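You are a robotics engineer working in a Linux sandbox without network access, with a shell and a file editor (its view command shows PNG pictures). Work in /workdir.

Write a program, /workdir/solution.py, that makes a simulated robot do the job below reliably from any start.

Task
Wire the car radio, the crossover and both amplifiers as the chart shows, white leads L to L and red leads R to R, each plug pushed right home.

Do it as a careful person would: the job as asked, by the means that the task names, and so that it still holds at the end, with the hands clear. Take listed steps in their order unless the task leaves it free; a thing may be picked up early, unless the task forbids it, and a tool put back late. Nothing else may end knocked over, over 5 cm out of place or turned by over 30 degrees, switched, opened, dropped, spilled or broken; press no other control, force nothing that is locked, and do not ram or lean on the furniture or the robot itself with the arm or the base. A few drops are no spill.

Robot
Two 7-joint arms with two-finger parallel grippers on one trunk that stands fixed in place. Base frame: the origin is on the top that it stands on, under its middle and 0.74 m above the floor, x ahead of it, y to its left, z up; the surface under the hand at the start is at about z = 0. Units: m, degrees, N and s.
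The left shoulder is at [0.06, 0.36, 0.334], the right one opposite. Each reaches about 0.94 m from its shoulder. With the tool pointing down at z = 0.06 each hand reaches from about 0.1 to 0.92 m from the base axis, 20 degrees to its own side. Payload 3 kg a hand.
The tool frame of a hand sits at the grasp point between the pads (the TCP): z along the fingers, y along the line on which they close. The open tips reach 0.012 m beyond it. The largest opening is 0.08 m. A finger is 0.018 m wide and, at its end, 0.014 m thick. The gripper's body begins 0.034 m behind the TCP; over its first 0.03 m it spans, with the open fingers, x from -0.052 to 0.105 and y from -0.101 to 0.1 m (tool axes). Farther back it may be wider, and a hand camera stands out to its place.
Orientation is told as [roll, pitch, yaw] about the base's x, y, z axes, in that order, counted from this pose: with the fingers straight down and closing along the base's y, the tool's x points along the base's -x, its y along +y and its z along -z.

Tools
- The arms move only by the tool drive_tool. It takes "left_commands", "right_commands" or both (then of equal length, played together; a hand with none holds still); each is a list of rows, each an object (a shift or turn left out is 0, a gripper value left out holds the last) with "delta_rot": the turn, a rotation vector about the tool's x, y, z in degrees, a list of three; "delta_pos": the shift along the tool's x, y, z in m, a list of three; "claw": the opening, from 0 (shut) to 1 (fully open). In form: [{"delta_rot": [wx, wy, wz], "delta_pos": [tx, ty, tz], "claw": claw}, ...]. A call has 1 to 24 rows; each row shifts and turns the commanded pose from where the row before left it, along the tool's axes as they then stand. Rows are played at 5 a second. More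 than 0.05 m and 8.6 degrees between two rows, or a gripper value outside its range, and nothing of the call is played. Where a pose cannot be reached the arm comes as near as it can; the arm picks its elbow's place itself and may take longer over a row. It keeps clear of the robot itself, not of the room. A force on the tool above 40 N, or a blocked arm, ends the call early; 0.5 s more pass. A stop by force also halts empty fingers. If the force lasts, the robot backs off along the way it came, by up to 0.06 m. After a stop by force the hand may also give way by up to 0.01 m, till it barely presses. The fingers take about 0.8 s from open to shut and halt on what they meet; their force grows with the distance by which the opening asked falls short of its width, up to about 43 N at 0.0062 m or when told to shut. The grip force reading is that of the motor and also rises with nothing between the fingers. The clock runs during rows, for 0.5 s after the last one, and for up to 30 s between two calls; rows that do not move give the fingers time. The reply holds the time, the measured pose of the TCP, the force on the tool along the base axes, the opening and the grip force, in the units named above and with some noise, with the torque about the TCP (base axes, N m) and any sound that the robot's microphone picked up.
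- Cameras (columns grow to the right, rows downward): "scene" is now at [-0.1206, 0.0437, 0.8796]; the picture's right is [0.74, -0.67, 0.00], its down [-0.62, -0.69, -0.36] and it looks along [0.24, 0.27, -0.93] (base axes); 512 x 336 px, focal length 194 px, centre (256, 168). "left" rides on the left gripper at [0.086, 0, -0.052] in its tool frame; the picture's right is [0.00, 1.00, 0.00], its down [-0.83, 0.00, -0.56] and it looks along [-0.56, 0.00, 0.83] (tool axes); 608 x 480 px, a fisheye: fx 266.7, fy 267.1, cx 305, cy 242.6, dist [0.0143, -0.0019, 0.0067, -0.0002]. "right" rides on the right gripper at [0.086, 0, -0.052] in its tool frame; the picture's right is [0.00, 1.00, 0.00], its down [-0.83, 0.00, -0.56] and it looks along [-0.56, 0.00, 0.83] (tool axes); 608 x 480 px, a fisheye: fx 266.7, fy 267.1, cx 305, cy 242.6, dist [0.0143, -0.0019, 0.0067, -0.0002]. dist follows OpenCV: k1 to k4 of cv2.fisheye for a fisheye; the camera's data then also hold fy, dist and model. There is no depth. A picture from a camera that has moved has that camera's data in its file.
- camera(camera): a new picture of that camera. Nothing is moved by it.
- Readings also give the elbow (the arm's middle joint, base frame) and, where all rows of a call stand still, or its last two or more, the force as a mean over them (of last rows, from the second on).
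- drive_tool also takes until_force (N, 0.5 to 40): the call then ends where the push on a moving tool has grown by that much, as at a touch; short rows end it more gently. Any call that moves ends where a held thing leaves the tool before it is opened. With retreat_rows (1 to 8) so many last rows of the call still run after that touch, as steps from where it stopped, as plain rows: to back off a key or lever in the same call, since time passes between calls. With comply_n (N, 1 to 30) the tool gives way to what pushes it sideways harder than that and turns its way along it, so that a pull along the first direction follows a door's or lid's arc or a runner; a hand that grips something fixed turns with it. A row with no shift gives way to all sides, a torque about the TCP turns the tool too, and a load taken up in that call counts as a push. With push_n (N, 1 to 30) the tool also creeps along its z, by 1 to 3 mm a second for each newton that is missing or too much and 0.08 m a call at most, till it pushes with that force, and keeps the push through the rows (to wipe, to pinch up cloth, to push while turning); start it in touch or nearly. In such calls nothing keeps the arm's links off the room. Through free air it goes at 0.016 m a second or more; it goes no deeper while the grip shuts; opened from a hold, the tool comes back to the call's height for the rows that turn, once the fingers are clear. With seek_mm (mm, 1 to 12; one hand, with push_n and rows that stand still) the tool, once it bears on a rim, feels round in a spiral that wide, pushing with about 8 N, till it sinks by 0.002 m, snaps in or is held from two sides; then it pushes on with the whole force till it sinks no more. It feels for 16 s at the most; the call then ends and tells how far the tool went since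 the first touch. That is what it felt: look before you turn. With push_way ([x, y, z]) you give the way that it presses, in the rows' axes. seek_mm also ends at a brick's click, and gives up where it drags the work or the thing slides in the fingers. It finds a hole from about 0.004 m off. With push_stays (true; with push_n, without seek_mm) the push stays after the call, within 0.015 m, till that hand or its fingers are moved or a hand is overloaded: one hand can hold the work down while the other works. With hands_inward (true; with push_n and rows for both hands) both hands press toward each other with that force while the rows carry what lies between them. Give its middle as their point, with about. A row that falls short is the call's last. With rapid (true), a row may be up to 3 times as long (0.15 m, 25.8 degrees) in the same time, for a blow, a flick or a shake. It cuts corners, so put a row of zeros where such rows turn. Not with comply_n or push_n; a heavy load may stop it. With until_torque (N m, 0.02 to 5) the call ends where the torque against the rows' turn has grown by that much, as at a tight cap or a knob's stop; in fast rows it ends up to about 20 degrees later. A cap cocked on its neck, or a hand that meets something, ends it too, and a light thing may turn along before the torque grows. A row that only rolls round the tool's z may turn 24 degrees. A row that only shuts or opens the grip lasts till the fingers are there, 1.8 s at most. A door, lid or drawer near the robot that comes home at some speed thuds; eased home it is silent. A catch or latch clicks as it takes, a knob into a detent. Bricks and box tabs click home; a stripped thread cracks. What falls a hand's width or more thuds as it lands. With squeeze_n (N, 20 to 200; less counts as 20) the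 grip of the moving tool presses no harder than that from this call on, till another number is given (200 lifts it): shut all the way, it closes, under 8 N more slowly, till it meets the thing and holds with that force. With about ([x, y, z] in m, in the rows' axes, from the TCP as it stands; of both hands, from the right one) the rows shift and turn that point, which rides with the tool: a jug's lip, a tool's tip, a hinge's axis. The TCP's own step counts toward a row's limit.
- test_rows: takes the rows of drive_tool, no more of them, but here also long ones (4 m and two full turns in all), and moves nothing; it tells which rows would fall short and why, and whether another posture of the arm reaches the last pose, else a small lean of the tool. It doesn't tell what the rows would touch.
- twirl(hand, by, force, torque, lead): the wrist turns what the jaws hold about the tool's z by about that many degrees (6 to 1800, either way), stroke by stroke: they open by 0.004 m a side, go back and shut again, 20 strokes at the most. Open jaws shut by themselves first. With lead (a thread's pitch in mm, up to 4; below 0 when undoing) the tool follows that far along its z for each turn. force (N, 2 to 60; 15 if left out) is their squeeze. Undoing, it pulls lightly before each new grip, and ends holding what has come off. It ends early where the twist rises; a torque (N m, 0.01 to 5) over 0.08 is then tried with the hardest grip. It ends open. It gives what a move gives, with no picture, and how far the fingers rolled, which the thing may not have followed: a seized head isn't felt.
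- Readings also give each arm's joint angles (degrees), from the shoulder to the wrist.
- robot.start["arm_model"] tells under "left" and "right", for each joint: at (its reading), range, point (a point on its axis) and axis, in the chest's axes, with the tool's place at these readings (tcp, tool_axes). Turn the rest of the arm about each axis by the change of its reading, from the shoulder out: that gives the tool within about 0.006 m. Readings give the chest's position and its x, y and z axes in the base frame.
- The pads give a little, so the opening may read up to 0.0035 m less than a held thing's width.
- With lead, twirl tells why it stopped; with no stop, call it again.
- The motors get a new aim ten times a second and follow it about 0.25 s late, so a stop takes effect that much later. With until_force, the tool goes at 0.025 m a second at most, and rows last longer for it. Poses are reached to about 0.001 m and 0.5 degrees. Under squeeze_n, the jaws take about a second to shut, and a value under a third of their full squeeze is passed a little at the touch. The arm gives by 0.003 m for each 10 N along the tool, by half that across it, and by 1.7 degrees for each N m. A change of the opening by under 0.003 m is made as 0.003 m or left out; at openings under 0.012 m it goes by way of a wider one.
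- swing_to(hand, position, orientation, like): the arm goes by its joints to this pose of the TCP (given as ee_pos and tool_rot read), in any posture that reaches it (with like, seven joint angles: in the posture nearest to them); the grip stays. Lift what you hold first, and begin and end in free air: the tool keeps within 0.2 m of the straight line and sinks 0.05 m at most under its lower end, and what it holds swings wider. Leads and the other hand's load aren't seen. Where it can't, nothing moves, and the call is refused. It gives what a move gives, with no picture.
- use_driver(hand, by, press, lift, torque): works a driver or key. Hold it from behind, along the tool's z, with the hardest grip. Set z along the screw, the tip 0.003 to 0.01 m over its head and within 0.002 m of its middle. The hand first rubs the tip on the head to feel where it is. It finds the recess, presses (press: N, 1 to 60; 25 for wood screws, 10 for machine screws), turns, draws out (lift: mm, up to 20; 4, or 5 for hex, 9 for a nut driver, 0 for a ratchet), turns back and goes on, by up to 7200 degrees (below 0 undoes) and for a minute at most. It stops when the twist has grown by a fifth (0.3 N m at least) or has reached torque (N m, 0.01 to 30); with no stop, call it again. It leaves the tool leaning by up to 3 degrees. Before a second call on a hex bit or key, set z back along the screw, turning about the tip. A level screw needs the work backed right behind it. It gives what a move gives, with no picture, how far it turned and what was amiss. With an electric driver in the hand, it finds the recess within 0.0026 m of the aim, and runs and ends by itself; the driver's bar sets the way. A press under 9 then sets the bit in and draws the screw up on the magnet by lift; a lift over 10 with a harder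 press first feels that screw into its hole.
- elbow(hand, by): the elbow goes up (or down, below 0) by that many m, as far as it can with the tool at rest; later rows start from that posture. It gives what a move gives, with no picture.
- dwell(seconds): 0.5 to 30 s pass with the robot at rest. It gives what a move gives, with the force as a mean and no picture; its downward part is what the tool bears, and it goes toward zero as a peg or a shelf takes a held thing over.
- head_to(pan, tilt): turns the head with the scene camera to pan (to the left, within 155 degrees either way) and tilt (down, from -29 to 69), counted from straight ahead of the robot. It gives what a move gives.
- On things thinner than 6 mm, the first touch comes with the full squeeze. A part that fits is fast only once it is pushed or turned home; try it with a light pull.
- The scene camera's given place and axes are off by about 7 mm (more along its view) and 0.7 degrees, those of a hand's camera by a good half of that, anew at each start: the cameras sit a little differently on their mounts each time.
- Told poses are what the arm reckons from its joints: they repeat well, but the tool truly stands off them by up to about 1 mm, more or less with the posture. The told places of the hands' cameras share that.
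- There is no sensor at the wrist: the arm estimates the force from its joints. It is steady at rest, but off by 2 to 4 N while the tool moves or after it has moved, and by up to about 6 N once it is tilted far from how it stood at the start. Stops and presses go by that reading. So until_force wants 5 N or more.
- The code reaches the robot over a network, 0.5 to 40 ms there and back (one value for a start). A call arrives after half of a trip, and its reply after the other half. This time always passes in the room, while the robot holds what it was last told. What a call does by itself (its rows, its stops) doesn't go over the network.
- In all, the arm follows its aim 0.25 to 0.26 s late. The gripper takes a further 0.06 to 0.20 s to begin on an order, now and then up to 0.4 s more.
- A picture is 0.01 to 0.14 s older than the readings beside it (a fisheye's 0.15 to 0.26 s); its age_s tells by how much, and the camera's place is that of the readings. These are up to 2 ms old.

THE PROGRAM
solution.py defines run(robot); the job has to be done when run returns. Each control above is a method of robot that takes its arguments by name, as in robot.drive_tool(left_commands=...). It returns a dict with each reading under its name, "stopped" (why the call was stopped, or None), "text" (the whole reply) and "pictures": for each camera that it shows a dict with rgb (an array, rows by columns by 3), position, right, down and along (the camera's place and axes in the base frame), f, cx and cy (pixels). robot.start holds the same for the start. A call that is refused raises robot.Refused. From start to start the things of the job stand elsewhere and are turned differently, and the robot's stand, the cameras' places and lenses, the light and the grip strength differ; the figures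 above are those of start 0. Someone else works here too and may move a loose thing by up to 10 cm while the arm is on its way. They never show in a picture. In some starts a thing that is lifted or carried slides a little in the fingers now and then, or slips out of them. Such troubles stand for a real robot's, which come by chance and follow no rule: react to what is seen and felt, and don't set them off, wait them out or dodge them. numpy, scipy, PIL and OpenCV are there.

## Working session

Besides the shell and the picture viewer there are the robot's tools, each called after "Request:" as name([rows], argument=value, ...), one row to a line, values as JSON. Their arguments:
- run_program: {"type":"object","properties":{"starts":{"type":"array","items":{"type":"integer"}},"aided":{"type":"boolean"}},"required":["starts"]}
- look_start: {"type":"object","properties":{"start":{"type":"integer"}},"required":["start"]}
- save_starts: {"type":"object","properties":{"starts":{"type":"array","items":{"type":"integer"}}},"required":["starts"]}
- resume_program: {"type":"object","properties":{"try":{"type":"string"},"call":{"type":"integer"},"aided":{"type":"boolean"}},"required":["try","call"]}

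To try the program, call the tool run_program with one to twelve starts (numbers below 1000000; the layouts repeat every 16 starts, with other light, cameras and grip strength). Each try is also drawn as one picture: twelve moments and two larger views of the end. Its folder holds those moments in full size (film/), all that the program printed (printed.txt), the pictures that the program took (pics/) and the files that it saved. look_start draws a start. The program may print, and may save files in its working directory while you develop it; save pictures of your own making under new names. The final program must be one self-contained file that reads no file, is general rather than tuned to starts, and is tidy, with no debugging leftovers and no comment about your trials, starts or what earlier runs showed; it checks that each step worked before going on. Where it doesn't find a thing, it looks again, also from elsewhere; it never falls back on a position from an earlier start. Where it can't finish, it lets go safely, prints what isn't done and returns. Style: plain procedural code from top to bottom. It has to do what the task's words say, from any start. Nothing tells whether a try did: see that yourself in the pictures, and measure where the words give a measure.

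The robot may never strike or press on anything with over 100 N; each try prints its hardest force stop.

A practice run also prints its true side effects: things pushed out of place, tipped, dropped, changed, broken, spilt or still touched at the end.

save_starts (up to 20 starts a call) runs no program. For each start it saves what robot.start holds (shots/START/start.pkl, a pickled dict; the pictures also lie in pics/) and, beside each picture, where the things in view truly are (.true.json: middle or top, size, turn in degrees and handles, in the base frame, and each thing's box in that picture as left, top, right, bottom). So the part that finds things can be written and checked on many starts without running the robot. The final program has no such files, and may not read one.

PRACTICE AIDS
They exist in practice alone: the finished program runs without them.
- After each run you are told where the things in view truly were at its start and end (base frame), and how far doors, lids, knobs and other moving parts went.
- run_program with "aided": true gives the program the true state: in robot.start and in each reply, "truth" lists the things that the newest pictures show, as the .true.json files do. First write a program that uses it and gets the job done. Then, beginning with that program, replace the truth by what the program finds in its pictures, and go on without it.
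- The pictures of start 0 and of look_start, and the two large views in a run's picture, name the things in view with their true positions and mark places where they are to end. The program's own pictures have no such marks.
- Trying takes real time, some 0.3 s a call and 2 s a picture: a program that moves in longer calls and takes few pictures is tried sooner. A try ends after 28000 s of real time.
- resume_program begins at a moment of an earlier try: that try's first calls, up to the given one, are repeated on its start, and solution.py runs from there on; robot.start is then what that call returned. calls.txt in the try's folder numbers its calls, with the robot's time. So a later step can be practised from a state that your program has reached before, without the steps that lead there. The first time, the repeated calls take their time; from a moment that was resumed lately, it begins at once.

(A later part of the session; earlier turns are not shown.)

```bash
cd /workdir && cat src/60_looking.py src/70_planning.py
```

```text
# ---------------------------------------------------------------- looking round

def lookout(hand, y, height=0.26):
    return make_pose(hand, [0.35, y, height], 0.0, 20.0)


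def swing(hand, pose, like=None):
    """Go to the pose by the joints, in whatever posture reaches it; True if the hand arrived."""
    options = {} if like is None else {"like": like}
    try:
        S["reply"] = S["robot"].swing_to(hand=hand, position=pose[:3].tolist(),
                                         orientation=wrap(pose[3:]).tolist(), **options)
    except S["robot"].Refused:
        return False
    return np.linalg.norm(pose_of(hand)[:3] - pose[:3]) < 0.01


def go_aloft(hand, goal):
    """Lift the empty hand clear and bring it to a high pose, with the elbow straight above the arm's base."""
    here = pose_of(hand)
    clear = raised(here, max(here[2], HOVER_HEIGHT))
    arrived = move(hand, [clear] + route(hand, clear, goal))
    if not arrived or abs(reading(hand, "joint angles")[2]) > 20:
        turn = -heading_of(goal[:2] - SHOULDER[hand])
        arrived = swing(hand, goal, [turn, -15.0, 0.0, 140.0, 0.0, 35.0, turn])
    return arrived


def station(hand):
    """The y at which a hand waits and looks while the other one works."""
    return S["units"]["crossover"][1] + {"left": 0.22, "right": -0.34}[hand]


def make_room(hand, reach):
    """Take the other hand out of the way of this one, which is to go as far as these y."""
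    other = OTHER[hand]
    side, middle = SIDE[other], S["units"]["crossover"][1]
    needed = min(max(side * y for y in reach) + 0.40, side * middle + {"left": 0.42, "right": 0.85}[other])
    if side * pose_of(other)[1] < needed - 0.02:
        go_aloft(other, lookout(other, side * needed))


def find_units():
    """Find the four units from above; True if all were found."""
    pictures = []
    for shift, height in ((0.0, 0.26), (-0.14, 0.30), (0.08, 0.22)):
        goals = {"left": 0.33 + shift, "right": -0.17 + shift}
        for hand in sorted(HANDS, key=lambda hand: SIDE[hand] * (pose_of(hand)[1] - goals[hand])):
            go_aloft(hand, lookout(hand, goals[hand], height))
        pictures += [photograph(hand) for hand in HANDS]
        middle = find_top("crossover", pictures, (0.3, -0.4), (0.35, 1.1))
        if middle is not None:
            units = {unit: find_top(unit, pictures, middle[:2] - [0.05, 0.65], (0.27, 1.1)) for unit in UNITS}
            if all(place is not None for place in units.values()):
                S["units"].update(units)
                return True
    return False


def measure_sockets():
    """Look at the sockets from close by with both hands; True if every unit was measured."""
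    pictures = []
    for back, height in ((0.03, 0.10), (0.05, 0.115), (0.015, 0.125)):
        x, y = S["units"]["crossover"][:2]
        for hand, stops in (("right", ((-0.12, -25), (-0.28, 25), (-0.40, -20))), ("left", ((-0.06, 25), (0.12, -25), (0.22, 20)))):
            make_room(hand, [y + offset for offset, _ in stops])
            for offset, yaw in stops:
                if move(hand, [make_pose(hand, [x - back, y + offset, height], yaw)]):
                    pictures.append(photograph(hand))
            go_aloft(hand, lookout(hand, station(hand)))
        adjust(ring_sightings(pictures, 0.039))
        rings = adjust(ring_sightings(pictures, 0.0))
        pairs = [socket[0] for _, socket, _ in rings]
        cameras = [picture["camera"] for picture, _, _ in rings]
        if all(pairs.count(pair) >= 2 for link in CHART for pair in link) and all(cameras.count(hand) >= 8 for hand in HANDS):
            return True
    return False


def survey():
    """Three views that cover the table in front of the units."""
    middle, pictures = S["units"]["crossover"][1], []
    first = min(HANDS, key=lambda hand: abs(pose_of(hand)[1] - middle + 0.06))
    make_room(first, [middle - 0.06])
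    for hand, y in ((first, middle - 0.06), (first, station(first)), (OTHER[first], None)):
        go_aloft(hand, lookout(hand, station(hand) if y is None else y))
        pictures.append(photograph(hand))
    views = [table_view(picture, (0.03, middle - 0.62), (0.4, 1.14)) for picture in pictures]
    for view in views:
        view["plugs"] = find_plugs(view)
    mark_cords(views)
    return views


# ---------------------------------------------------------------- choosing a grip

def hand_outline(opening):
    """Points on the fingers and on the underside of the hand, in the tool's axes."""
    fingers = [(x, side * (opening / 2 + thick), z) for x in (-0.009, 0.009) for side in (-1, 1)
               for thick, z in ((0.014, 0.012), (0.020, -0.018), (0.024, -0.034))]
    body = [(side * x, y, z) for side in (-1, 1) for x, z in ((0.022, -0.034), (0.031, -0.044))
            for y in np.linspace(-0.101, 0.101, 29)]
    return np.array(fingers + body + [(x, y, -0.045) for x in (0.06, 0.105) for y in (-0.03, 0.03)])


def hand_clearance(poses, opening):
    """How far the hand stays from the units, the arms' bases and the head's post at each pose."""
    points = poses[:, None, :3] + hand_outline(opening) @ np.swapaxes(axes_of(poses), 1, 2)
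    gaps = [np.linalg.norm(points[..., :2] - centre, axis=-1) - radius
            for centre, radius in ((HEAD_POST, 0.075), (SHOULDER["left"], 0.09), (SHOULDER["right"], 0.09))]
    for unit, (x, y, _) in S["units"].items():
        _, width, height = UNITS[unit]["size"]
        gaps.append(np.max([x - 0.002 - points[..., 0], np.abs(points[..., 1] - y) - width / 2 - 0.01,
                            points[..., 2] - height], axis=0))
    return np.min(gaps, axis=(0, 2))


def reach_margin(hand, poses):
    """How far inside the arm's comfortable reach each pose lies, judged by the wrist's place and turn."""
    along = axes_of(poses)[..., 2]
    flange = poses[:, :3] - 0.21 * along - [*SHOULDER[hand], SHOULDER_HEIGHT]
    outward = flange * [1.0, 1.0, 0.0]
    outward -= (outward * along).sum(axis=1, keepdims=True) * along
    wrist = flange - 0.088 * outward / np.linalg.norm(outward, axis=1, keepdims=True)
    turn = np.abs(wrap(poses[:, 5] - wrist_middle(hand, poses)))
    wall = S["units"]["crossover"][1] + 0.44 - poses[:, 1]
    return np.min([0.708 - np.linalg.norm(wrist, axis=1), np.linalg.norm(wrist[:, :2], axis=1) - 0.198,
                   (155.0 - turn) / 500.0, wall], axis=0)


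def grip_poses(kind, spots, styles):
    """The poses that grip at these spots with the fingers just off the table, and how far below the TCP they hold.

    A style is the shift along the plug or cord, the turn from its heading, the pitch and the roll.
    """
    shift, turn, pitch, roll = styles.T
    poses = np.column_stack([spots[:, :2] + shift[:, None] * unit_vector(spots[:, 2]),
                             np.zeros(len(styles)), roll, pitch, spots[:, 2] + turn])
    downward = -axes_of(poses)[:, 2]
    poses[:, 2] = np.abs(downward) @ [0.009, OPENING[kind] / 2 + 0.014, 0.012] + 0.0005
    below = (poses[:, 2] - (PLUG_RADIUS if kind == "plug" else CORD_RADIUS)) / downward[:, 2]
    poses[:, :2] -= below[:, None] * axes_of(poses)[:, :2, 2]
    return poses, below


def finger_clutter(view, kind, spots, styles):
    """How many square millimetres of other cords and plugs lie where the fingers would come down."""
    middles = np.column_stack([spots[:, :2] + styles[:, :1] * unit_vector(spots[:, 2]), spots[:, 2] + styles[:, 1]])
    aside = np.arange(1.0, 500 * OPENING[kind] + 16.0, 2.0)
    points = patch(middles, np.arange(-10.0, 11.0, 2.0), np.concatenate([aside, -aside]))
    beside = ((points - spots[:, None, :2]) * unit_vector(spots[:, 2] + 90.0)[:, None]).sum(axis=-1)
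    outside = np.abs(beside) > (0.0100 if kind == "plug" else 0.0065)
    return 4.0 * (ramp(look_up(view, "clutter", points), 0.3, 0.8) * outside).sum(axis=1)


def gap_to_standing(points):
    """How far each of these points of the table lies from the nearest plug that stands in a socket."""
    gaps = np.ones(points.shape[:-1])
    for socket in S["plugged"]:
        offset = points - socket_place(socket)[0][:2]
        gaps = np.minimum(gaps, np.hypot(np.minimum(offset[..., 0] + 0.032, 0.0), offset[..., 1]) - PLUG_RADIUS)
    return gaps


def nearest_view(views, spot):
    return min(views, key=lambda view: abs(view["picture"]["position"][1] - spot[1]))


def grips_at(views, kind, spot):
    """For each hand the best grips on a plug or a cord at this spot: an upright one and one in any style."""
    if kind == "plug":
        choices = ((0.0, -0.004), (0, 10, -10, 20, -20), (0, -9, 12, 24), (0, 2.5, -2.5, 5, -5, 8, -8))
    else:
        choices = ((0.0,), (0, 15, -15, 30, -30), (0, -9, 12, 24), (0,))
    styles = np.array(list(itertools.product(*choices)), float)
    costs = np.abs(styles) @ [40.0, 0.02, 0.04, 0.08]
    styles, costs = np.vstack([styles, styles + [0, 180, 0, 0]]), np.concatenate([costs, costs + 0.1])
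    spots = np.tile(spot, (len(styles), 1))
    poses, below = grip_poses(kind, spots, styles)
    clutter = finger_clutter(nearest_view(views, spot), kind, spots, styles)
    outer = 500 * OPENING[kind] + 21.0
    fingers = patch(poses[:, [0, 1, 5]], (-9, 0, 9), np.linspace(-outer, outer, 9))
    usable = ((clutter < 25) & (hand_clearance(poses, OPENING[kind]) > 0.0005) & (gap_to_standing(fingers).min(axis=1) > 0.001)
              & ((below < 0.0105) | (kind == "cord")))
    if kind == "plug":
        usable &= gap_to_standing(patch(spot[None], (-20, -10, 0, 10, 22), (0,))).min() > 0.004
    costs = costs + 0.03 * clutter
    upright = (np.abs(styles[:, 1]) < 90) & (styles[:, 2] < 15) & (kind == "plug")
    grips = []
    for hand in HANDS:
        margin = reach_margin(hand, poses)
        totals = costs + ramp(margin, 0.03, 0.0) * 0.3
        for failed_hand, pose, weight in S["failures"]:
            alike = (np.linalg.norm(poses[:, :2] - pose[:2], axis=1) < 0.015) & (failed_hand in (hand, None))
            totals = totals + alike * weight * (1.0 + (np.abs(wrap(poses[:, 3:] - pose[3:])).max(axis=1) < 8))
        for group in (upright, ~upright):
            allowed = np.flatnonzero(usable & group & (margin > 0) & (totals < 4.0))
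            if len(allowed):
                best = allowed[totals[allowed].argmin()]
                grips.append({"hand": hand, "kind": kind, "spot": spot, "style": styles[best], "cost": totals[best],
                              "pose": make_pose(hand, poses[best, :3], *poses[best, :2:-1]), "upright": upright[best]})
    return grips


# ---------------------------------------------------------------- choosing what to do next

def socket_pose(hand, socket, hold, gap):
    """The pose that holds the plug in line with the socket, with its tip this far from the mouth.

    The hold is how far the plug lies ahead of the TCP and below it, and the pitch at which it is level.
    """
    mouth, yaw = socket_place(socket)
    pose = make_pose(hand, mouth, yaw, hold[2])
    pose[:3] -= (BODY_TO_TIP + gap) * np.array([*unit_vector(yaw), 0.0]) + axes_of(pose) @ [-hold[0], 0.0, hold[1]]
    return pose


def reaches_socket(hand, socket):
    return reach_margin(hand, socket_pose(hand, socket, (0.0, 0.0065, 0.0), -0.009)[None])[0] > 0.003


def open_jobs(leads):
    """The leads to work on, each with a loose end and the sockets that this end may go to."""
    begun, free = [], []
    for lead in leads:
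        unused = [(pair, lead["colour"]) for link in CHART for pair in link
                  if not any((other, lead["colour"]) in S["plugged"] for other in link)]
        for end, other in (lead["ends"], lead["ends"][::-1]):
            if other and "socket" in other:
                if not (end and "socket" in end) and partner_of(other["socket"]) not in S["plugged"]:
                    begun.append({"lead": lead, "end": end, "other": other, "sockets": [partner_of(other["socket"])]})
            elif end and "spot" in end and unused:
                free.append({"lead": lead, "end": end, "other": other, "sockets": unused})
    return begun or free


def plugging_plans(views, jobs):
    """The ways to take a plug straight to a socket, the best first."""
    plans = []
    for job in jobs:
        for grip in grips_at(views, "plug", job["end"]["spot"]) if job["end"] else ():
            hand, pose = grip["hand"], grip["pose"]
            for socket in job["sockets"]:
                if grip["upright"] and reaches_socket(hand, socket):
                    goal = socket_pose(hand, socket, (0.0, 0.0065, pose[4]), 0.022)
                    link = (socket_place(socket)[0] + socket_place(partner_of(socket))[0]) / 2
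                    cost = (grip["cost"] + 1.0 * np.linalg.norm(goal[:2] - pose[:2]) + 2.0 * abs(link[1] - pose[1])
                            + 0.004 * abs(goal[5] - pose[5]) + 0.8 * abs(goal[1] - SHOULDER[hand][1])
                            + 0.01 * job["lead"]["cost"] + 4.0 * (front_line() - pose[0])
                            + S["misses"].count((hand, socket)))
                    plans.append({"job": job, "grip": grip, "socket": socket, "goal": goal, "cost": cost})
    return sorted(plans, key=lambda plan: plan["cost"])


def free_room(views, job):
    """A map of the distance to the nearest cord or plug, apart from the end of the lead that is to be moved."""
    ys = views[0]["corner"][1] + 0.001 * np.arange(views[0]["clutter"].shape[1])
    nearest = np.argmin([np.abs(ys - view["picture"]["position"][1]) for view in views], axis=0)
    taken = (np.choose(nearest, [view["clutter"] for view in views]) > 0.6).astype(np.uint8)
    if job["end"]:
        own = np.vstack([patch(job["end"]["spot"][None], (25, 0), (0,))[0], job["end"].get("cord", np.zeros((0, 3)))[:40, :2]])
        cells = np.round((own - views[0]["corner"]) * 1000).astype(np.int32)[:, ::-1].copy()
        cv2.polylines(taken, [cells], False, 0, 13)
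        cv2.polylines(taken, [cells[:3]], False, 0, 21)
    return {"corner": views[0]["corner"], "room": cv2.distanceTransform(1 - taken, cv2.DIST_L2, 3) / 1000.0}


def spot_badness(spots, room, hands):
    """How far each spot is from one where a plug is easily taken by one of these hands; 0 at best."""
    poses = np.column_stack([spots[:, :2], np.full(len(spots), 0.0125), np.zeros((len(spots), 2)), spots[:, 2]])
    reach = np.max([reach_margin(hand, poses) for hand in hands], axis=0)
    corners = patch(spots, (-30, 30), (-100, -50, 0, 50, 100))
    robot = np.min([np.linalg.norm(corners - centre, axis=-1).min(axis=1) for centre in (HEAD_POST, *SHOULDER.values())], axis=0)
    space = look_up(room, "room", patch(spots, (-12, 0, 12), (-18, 0, 18))).min(axis=1)
    return (np.maximum(0.03 - reach, 0.0) / 0.03 + np.maximum(0.125 - robot, 0.0) / 0.03
            + np.maximum(corners[..., 0].max(axis=1) + 0.012 - front_line(), 0.0) / 0.05 + 2.0 * ramp(space, 0.025, 0.0))


def shifting_plans(views, jobs):
    """The ways to draw an end of a lead into the open, by its plug or by its cord, the best first."""
    plans = []
    for job in jobs:
        if job["end"]:
            plug, cord = job["end"]["spot"], job["end"].get("cord", np.zeros((0, 3))) + [0.0, 0.0, 180.0]
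            holds = [("plug", plug, 0.0)]
        elif len(job["other"].get("cord", ())):
            cord = job["other"]["cord"][::-1]
            plug, holds = cord[0], []
        else:
            continue
        holds += [("cord", cord[k], 0.023 + k * CORD_STEP) for k in range(3, min(len(cord), 64), 2)]
        grips = [dict(grip, cost=grip["cost"] + 8.0 * behind + 0.3 * (kind == "cord"), behind=behind)
                 for kind, spot, behind in holds for grip in grips_at(views, kind, spot)]
        room = free_room(views, job)
        hands = [hand for hand in HANDS if any(reaches_socket(hand, socket) for socket in job["sockets"])]
        for grip in sorted(grips, key=lambda grip: grip["cost"])[:12]:
            plans += best_shift(job, grip, plug, room, hands)
    return sorted(plans, key=lambda plan: plan["cost"])


def best_shift(job, grip, plug, room, hands):
    """Where to take this grip so that the plug comes to lie well: a list of one plan, or of none."""
    hand, pose = grip["hand"], grip["pose"]
    rigid = grip["behind"] < 0.075
    moves = np.array(list(itertools.product(np.arange(0.13, 0.355, 0.02) - pose[0], np.arange(-0.30, 0.31, 0.02),
                                            (0, 30, -30, 60, -60, 90, -90) if rigid else (0,))))
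    arm = plug[:2] - pose[:2]
    if not rigid:
        # A plug far behind the fingers trails them like a cart.
        course, length = heading_of(-moves[:, :2]), np.linalg.norm(moves[:, :2], axis=1)
        before = wrap(heading_of(arm) - course)
        after = 2 * np.degrees(np.arctan(np.tan(np.radians(before) / 2) * np.exp(-length / np.linalg.norm(arm))))
        moves[:, 2] = after - before
    goals = np.column_stack([pose[:2] + moves[:, :2], np.tile([pose[2] + 0.008, 0.0, pose[4]], (len(moves), 1)), pose[5] + moves[:, 2]])
    spots = np.column_stack([goals[:, :2] + np.linalg.norm(arm) * unit_vector(heading_of(arm) + moves[:, 2]), plug[2] + moves[:, 2]])
    costs = (spot_badness(spots, room, hands) + 2.0 * np.linalg.norm(moves[:, :2], axis=1) + 0.004 * np.abs(moves[:, 2])
             + ramp(look_up(room, "room", goals[:, None, :2])[:, 0], 0.025, 0.0) * 0.3)
    usable = ((reach_margin(hand, goals) > 0.005) & (np.abs(goals[:, 5] - wrist_middle(hand, goals)) < 155)
              & (hand_clearance(goals, OPENING["plug"]) > 0.004) & (np.linalg.norm(spots[:, :2] - plug[:2], axis=1) > 0.03))
    if job["other"] and "socket" in job["other"]:
        anchor = socket_place(job["other"]["socket"])[0][:2] - [0.06, 0.0]
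        usable &= np.linalg.norm(goals[:, :2] - anchor, axis=1) < CORD_LENGTH - grip["behind"] - 0.07
    if not usable.any():
        return []
    best = np.flatnonzero(usable)[costs[usable].argmin()]
    return [{"job": job, "grip": grip, "goal": goals[best], "cost": grip["cost"] + costs[best]}]
```

```bash
cd /workdir && cat src/80_acting.py dev/debug.py dev/off.py dev/build.sh dev/rounds.py
```

```text
# ---------------------------------------------------------------- handling

def holds(hand, kind):
    return HELD_WIDTH[kind][0] < reading(hand, "width") < HELD_WIDTH[kind][1]


def let_go(hand, kind="plug"):
    """Open the fingers a little and lift them straight off."""
    drive(hand, [{"claw": OPENING[kind] / 0.08}])
    move(hand, [raised(pose_of(hand), HOVER_HEIGHT)], step=0.025)


def note_failure(grip, weight, either_hand=True):
    S["failures"].append((None if either_hand else grip["hand"], grip["pose"], weight))


def first_in_reach(plans):
    """The best of the plans that the robot says it can follow, with the other hand out of its way."""
    for plan in plans[:6]:
        grip, goal = plan["grip"], plan["goal"]
        hand, pose = grip["hand"], grip["pose"]
        make_room(hand, [pose[1], goal[1]])
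        poses = route(hand, pose_of(hand), raised(pose, HOVER_HEIGHT)) + [pose]
        poses += route(hand, raised(pose, CARRY_HEIGHT), raised(goal, CARRY_HEIGHT)) + [goal]
        if in_reach(hand, poses):
            return plan
        log("not in reach", hand, pose.round(3), goal.round(3))
        note_failure(grip, 0.7, either_hand=False)
    return None


def spot_from_close(view, grip, colour):
    """The spot to grip as the hovering hand sees it, or None if the thing is no longer there."""
    spot = grip["spot"]
    if grip["kind"] == "plug":
        near = [plug for plug in find_plugs(view) if plug["colour"] == colour and plug["score"] > 0.5
                and np.linalg.norm(plug["spot"][:2] - spot[:2]) < 0.014 and abs(wrap(plug["spot"][2] - spot[2])) < 25]
        return near[0]["spot"] if near else None
    offsets = np.array(list(itertools.product(np.arange(-0.014, 0.0141, 0.0005), range(-15, 16, 5))))
    spots = np.column_stack([spot[:2] + offsets[:, :1] * unit_vector(spot[2] + 90.0), spot[2] + offsets[:, 1]])
    along = np.arange(-12, 13, 3)
    scores = (look_up(view, colour, patch(spots, along, (-1.5, 0, 1.5))).mean(axis=1)
              - 0.5 * look_up(view, colour, patch(spots, along, (-4.5, 4.5))).mean(axis=1) - 15.0 * np.abs(offsets[:, 0]))
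    return spots[scores.argmax()] if scores.max() > 0.4 else None


def take(grip, colour):
    """Look again from close by and grip; the hold that this gives, or None."""
    hand, kind, style = grip["hand"], grip["kind"], grip["style"][None]
    if not move(hand, route(hand, pose_of(hand), raised(grip["pose"], HOVER_HEIGHT)), opening=OPENING[kind]):
        log("hover not reached", S["reply"]["stopped"], pose_of(hand).round(3))
        note_failure(grip, 1.0, either_hand=False)
        return None
    view = table_view(photograph(hand), grip["spot"][:2] - 0.07, (0.14, 0.14))
    spot = spot_from_close(view, grip, colour)
    if spot is None or finger_clutter(view, kind, spot[None], style)[0] > 45:
        log("not as planned", spot, None if spot is None else finger_clutter(view, kind, spot[None], style)[0])
        note_failure(grip, 0.7)
        return None
    pose = grip_poses(kind, spot[None], style)[0][0]
    pose = make_pose(hand, pose[:3], *pose[:2:-1])
    move(hand, [raised(pose, pose[2] + 0.018)], step=0.025)
    move(hand, [pose], step=0.006, until_force=10)
    here = pose_of(hand)
    if here[2] < pose[2] + (0.003 if kind == "plug" else 0.0015):
        drive(hand, [{"claw": 0.0}], squeeze_n=200 if kind == "plug" else 20)
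        if holds(hand, kind):
            offset = axes_of(here).T @ ([*spot[:2], PLUG_RADIUS] - here[:3])
            log("took", kind, "moved by", ((spot - grip["spot"]) * [1000, 1000, 1]).round(1), "miss", (here - pose).round(4), reading(hand, "width"))
            return np.array([-offset[0], offset[2], here[4]])
    log("no grip", (here - pose).round(4), reading(hand, "width"), S["reply"]["stopped"])
    note_failure(grip, 0.8)
    let_go(hand, kind)
    return None


def carry(hand, kind, goal):
    """Bring what the hand holds over the other leads and down to the goal; True if it is still held there."""
    lifted = raised(pose_of(hand), CARRY_HEIGHT)
    poses = [lifted] + route(hand, lifted, raised(goal, CARRY_HEIGHT)) + [goal]
    arrived = move(hand, poses, step=0.03)
    if not arrived:
        log("carry ended", S["reply"]["stopped"], pose_of(hand).round(3), reading(hand, "width"))
    return arrived and holds(hand, kind)


def shift_lead(plan):
    hand, kind = plan["grip"]["hand"], plan["grip"]["kind"]
    if take(plan["grip"], plan["job"]["lead"]["colour"]) is not None:
        carry(hand, kind, plan["goal"])
        let_go(hand, kind)
        note_failure(plan["grip"], 0.3)


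def lay_down(hand):
    """Put a plug that is held in front of a socket back on the table."""
    if holds(hand, "plug"):
        here = pose_of(hand)
        inward = 0.12 * np.sign(S["units"]["crossover"][1] * 0.5 - here[1])
        carry(hand, "plug", raised(in_the_open(hand, here + [-0.07, inward, 0, 0, 0, 0]), 0.022))
    let_go(hand)


def push_home(hand, socket, hold):
    """Set the pin on the socket and push; True if the plug snapped in."""
    for step in (0.01, 0.002):
        move(hand, [socket_pose(hand, socket, hold, 0.002)], step=step)
    way = (axes_of(pose_of(hand)).T @ [*unit_vector(socket_place(socket)[1]), 0.0]).round(4).tolist()
    home = socket_pose(hand, socket, hold, BODY_TO_MOUTH - BODY_TO_TIP)
    drive(hand, [{}, {}, {}], push_n=15, push_way=way, seek_mm=6)
    log("push", S["reply"].get("heard"), ((pose_of(hand) - home)[:3] * 1000).round(1), reading(hand, "force"), (S["reply"]["stopped"] or "")[:110])
    return "snap" in str(S["reply"].get("heard"))


def plug_in(plan):
    hand, socket = plan["grip"]["hand"], plan["socket"]
    hold = take(plan["grip"], socket[1])
    if hold is None:
        return
    photograph(hand)
    if carry(hand, "plug", socket_pose(hand, socket, hold, 0.022)):
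        note(photograph(hand), hold, socket)
        if push_home(hand, socket, hold):
            S["plugged"].append(socket)
            let_go(hand)
            return
        move(hand, [socket_pose(hand, socket, hold, 0.022)], step=0.01)
    S["misses"].append((hand, socket))
    lay_down(hand)


def run(robot):
    S.update(robot=robot, reply=robot.start, mount={hand: np.zeros(6) for hand in HANDS}, units={}, plugged=[],
             failures=[], misses=[])
    S["pairs seen"] = []
    if not (find_units() and measure_sockets()):
        print("Not done: the units and their sockets were not found.")
        return
    for _ in range(30):
        views = survey()
        leads = trace_leads(views)
        S["pairs seen"] = [np.array([end["spot"][:2] for end in lead["ends"]]) for lead in leads
                           if lead["margin"] > 20 and all(end and "spot" in end for end in lead["ends"])]
        jobs = open_jobs(leads)
        plan = first_in_reach(plugging_plans(views, jobs)) or first_in_reach(shifting_plans(views, jobs))
        show(views, leads, plan)
        if plan is None:
            break
        plug_in(plan) if "socket" in plan else shift_lead(plan)
    for hand in HANDS:
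        go_aloft(hand, lookout(hand, station(hand)))
    print(len(S["plugged"]), "plugs are in")


import pickle, time
np.set_printoptions(suppress=True, linewidth=200)
DBG = {"round": 0, "notes": [], "states": []}
def log(*a):
    with open("log.txt", "a") as f: print("   ", *a, file=f)
def note(picture, hold, socket):
    DBG["notes"].append((picture, hold, socket, dict(S["units"]), DBG["round"])); pickle.dump(DBG["notes"], open("notes.pkl", "wb"))
def name(end):
    return "none" if end is None else end["socket"][0] if "socket" in end else "(%.3f %.3f %d)" % (*end["spot"][:2], wrap(end["spot"][2]))
def show(views, leads, plan):
    DBG["round"] += 1
    DBG["states"].append({k: (list(v) if isinstance(v, list) else dict(v)) for k, v in S.items() if k not in ("robot", "reply")} | {"pictures": [v["picture"] for v in views]})
    pickle.dump(DBG["states"][-1], open("state%02d.pkl" % DBG["round"], "wb"))
    corner = views[0]["corner"]; grid = level_grid(corner, (400, 1140), 0.001, 0.006)
    nearest = np.argmin([np.abs(grid[..., 1] - v["picture"]["position"][1]) for v in views], axis=0)
    im = np.choose(nearest[..., None], [sample(v["picture"], grid) for v in views])
    im = (255 * (np.clip(im, 0, 255) / 255) ** 0.7).astype(np.uint8).copy()
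    px = lambda q: np.ascontiguousarray(np.round((np.asarray(q)[..., :2] - corner) * 1000).astype(np.int32)[..., ::-1])
    for k, lead in enumerate(leads):
        col = [(0, 0, 255), (0, 200, 255), (255, 0, 255)][k % 3]
        for end in lead["ends"]:
            if end and "spot" in end: cv2.circle(im, tuple(px(end["spot"] + [*(0.03 * unit_vector(end["spot"][2])), 0]).tolist()), 3, col, -1)
        for end in lead["ends"][:1] if lead["cost"] < LOST_CORD else lead["ends"]:
            if end and "cord" in end:
                for q in px(end["cord"][::2]): cv2.circle(im, tuple(q.tolist()), 1, col, -1)
    text = "%d t=%d in=%d" % (DBG["round"], S["reply"]["clock"], len(S["plugged"]))
    if plan:
        g = plan["grip"]; spot = g["pose"][None, [0, 1, 5]]
        cv2.polylines(im, [px(patch(spot, (-9, 9), (-25, 25))[0][[0, 1, 3, 2]])], True, (0, 255, 0), 1)
        cv2.arrowedLine(im, tuple(px(g["pose"]).tolist()), tuple(px(plan["goal"]).tolist()), (255, 255, 0), 1, tipLength=0.05)
        text += " %s %s %s %s cost %.1f -> %s" % (g["hand"], g["kind"], g["pose"][[0, 1, 5]].round(3), g["style"], plan["cost"], plan.get("socket") or plan["goal"][[0, 1, 5]].round(2))
    cv2.putText(im, text, (5, 18), 0, 0.6, (255, 255, 0), 1)
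    cv2.imwrite("round%02d.png" % DBG["round"], im[..., ::-1])
    with open("log.txt", "a") as f:
        print(text, "|", " ".join("%s%d/%d" % (l["colour"][0], l["cost"], l["margin"]) for l in leads), file=f)
import sys,glob,json,pickle,time,os
import numpy as np, cv2
os.chdir('/workdir')
for f in sorted(glob.glob('src/*.py')): exec(compile(open(f).read(),f,'exec'))
def raw(png):
    p=json.load(open(png[:-4]+'.json')); p['rgb']=cv2.imread(png)[...,::-1].copy(); return p
def pic(png): return prepared(raw(png),png[:-4].split('_')[-1])
def save(f,rgb): cv2.imwrite(f,np.ascontiguousarray(np.clip(rgb,0,255).astype(np.uint8)[...,::-1]))
def gam(im,g=0.6): return (255*(np.clip(im,0,255)/255.)**g).astype(np.uint8)
def reset(): S.clear(); S.update(mount={c:np.zeros(6) for c in ('left','right','scene')},units={},plugged={})
def tile(ims,cols):
    h=max(i.shape[0] for i in ims); w=max(i.shape[1] for i in ims); M=np.zeros(((len(ims)+cols-1)//cols*h,cols*w,3),np.uint8)
    for k,i in enumerate(ims): M[k//cols*h:k//cols*h+i.shape[0],k%cols*w:k%cols*w+i.shape[1]]=i
    return M
DATA=sorted(glob.glob('runs/009_*')+glob.glob('runs/010_*'),key=lambda d:int(d.split('start')[1]))
CAL=pickle.load(open('tmp/cal.pkl','rb'))
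def load(D):
    reset(); S['units'].update(CAL[D][0]); S['mount'].update(CAL[D][1])
    return [pic(f) for f in sorted(f for f in glob.glob(D+'/pics/*.png') if '/000' not in f)]
#!/bin/bash
cd /workdir; cat src/*.py "$@" > solution.py; python3 -m py_compile solution.py
import sys,cv2,numpy as np
# rounds.py dir y0 y1 scale cols rounds...
D,y0,y1,sc,cols=sys.argv[1],int(sys.argv[2]),int(sys.argv[3]),float(sys.argv[4]),int(sys.argv[5])
ims=[]
for r in sys.argv[6:]:
    im=cv2.imread(f'{D}/round{int(r):02d}.png')[:,y0:y1].copy()
    if y0>0: im[:24]=im[24:48]; cv2.putText(im,r,(5,20),0,0.7,(0,255,255),2)
    ims.append(cv2.resize(im,None,fx=sc,fy=sc,interpolation=cv2.INTER_AREA if sc<1 else cv2.INTER_CUBIC))
h,w=ims[0].shape[:2]; M=np.zeros(((len(ims)+cols-1)//cols*h,cols*w,3),np.uint8)
for k,i in enumerate(ims): M[k//cols*h:k//cols*h+h,k%cols*w:k%cols*w+w]=i
cv2.imwrite('tmp/a.png',M)
```

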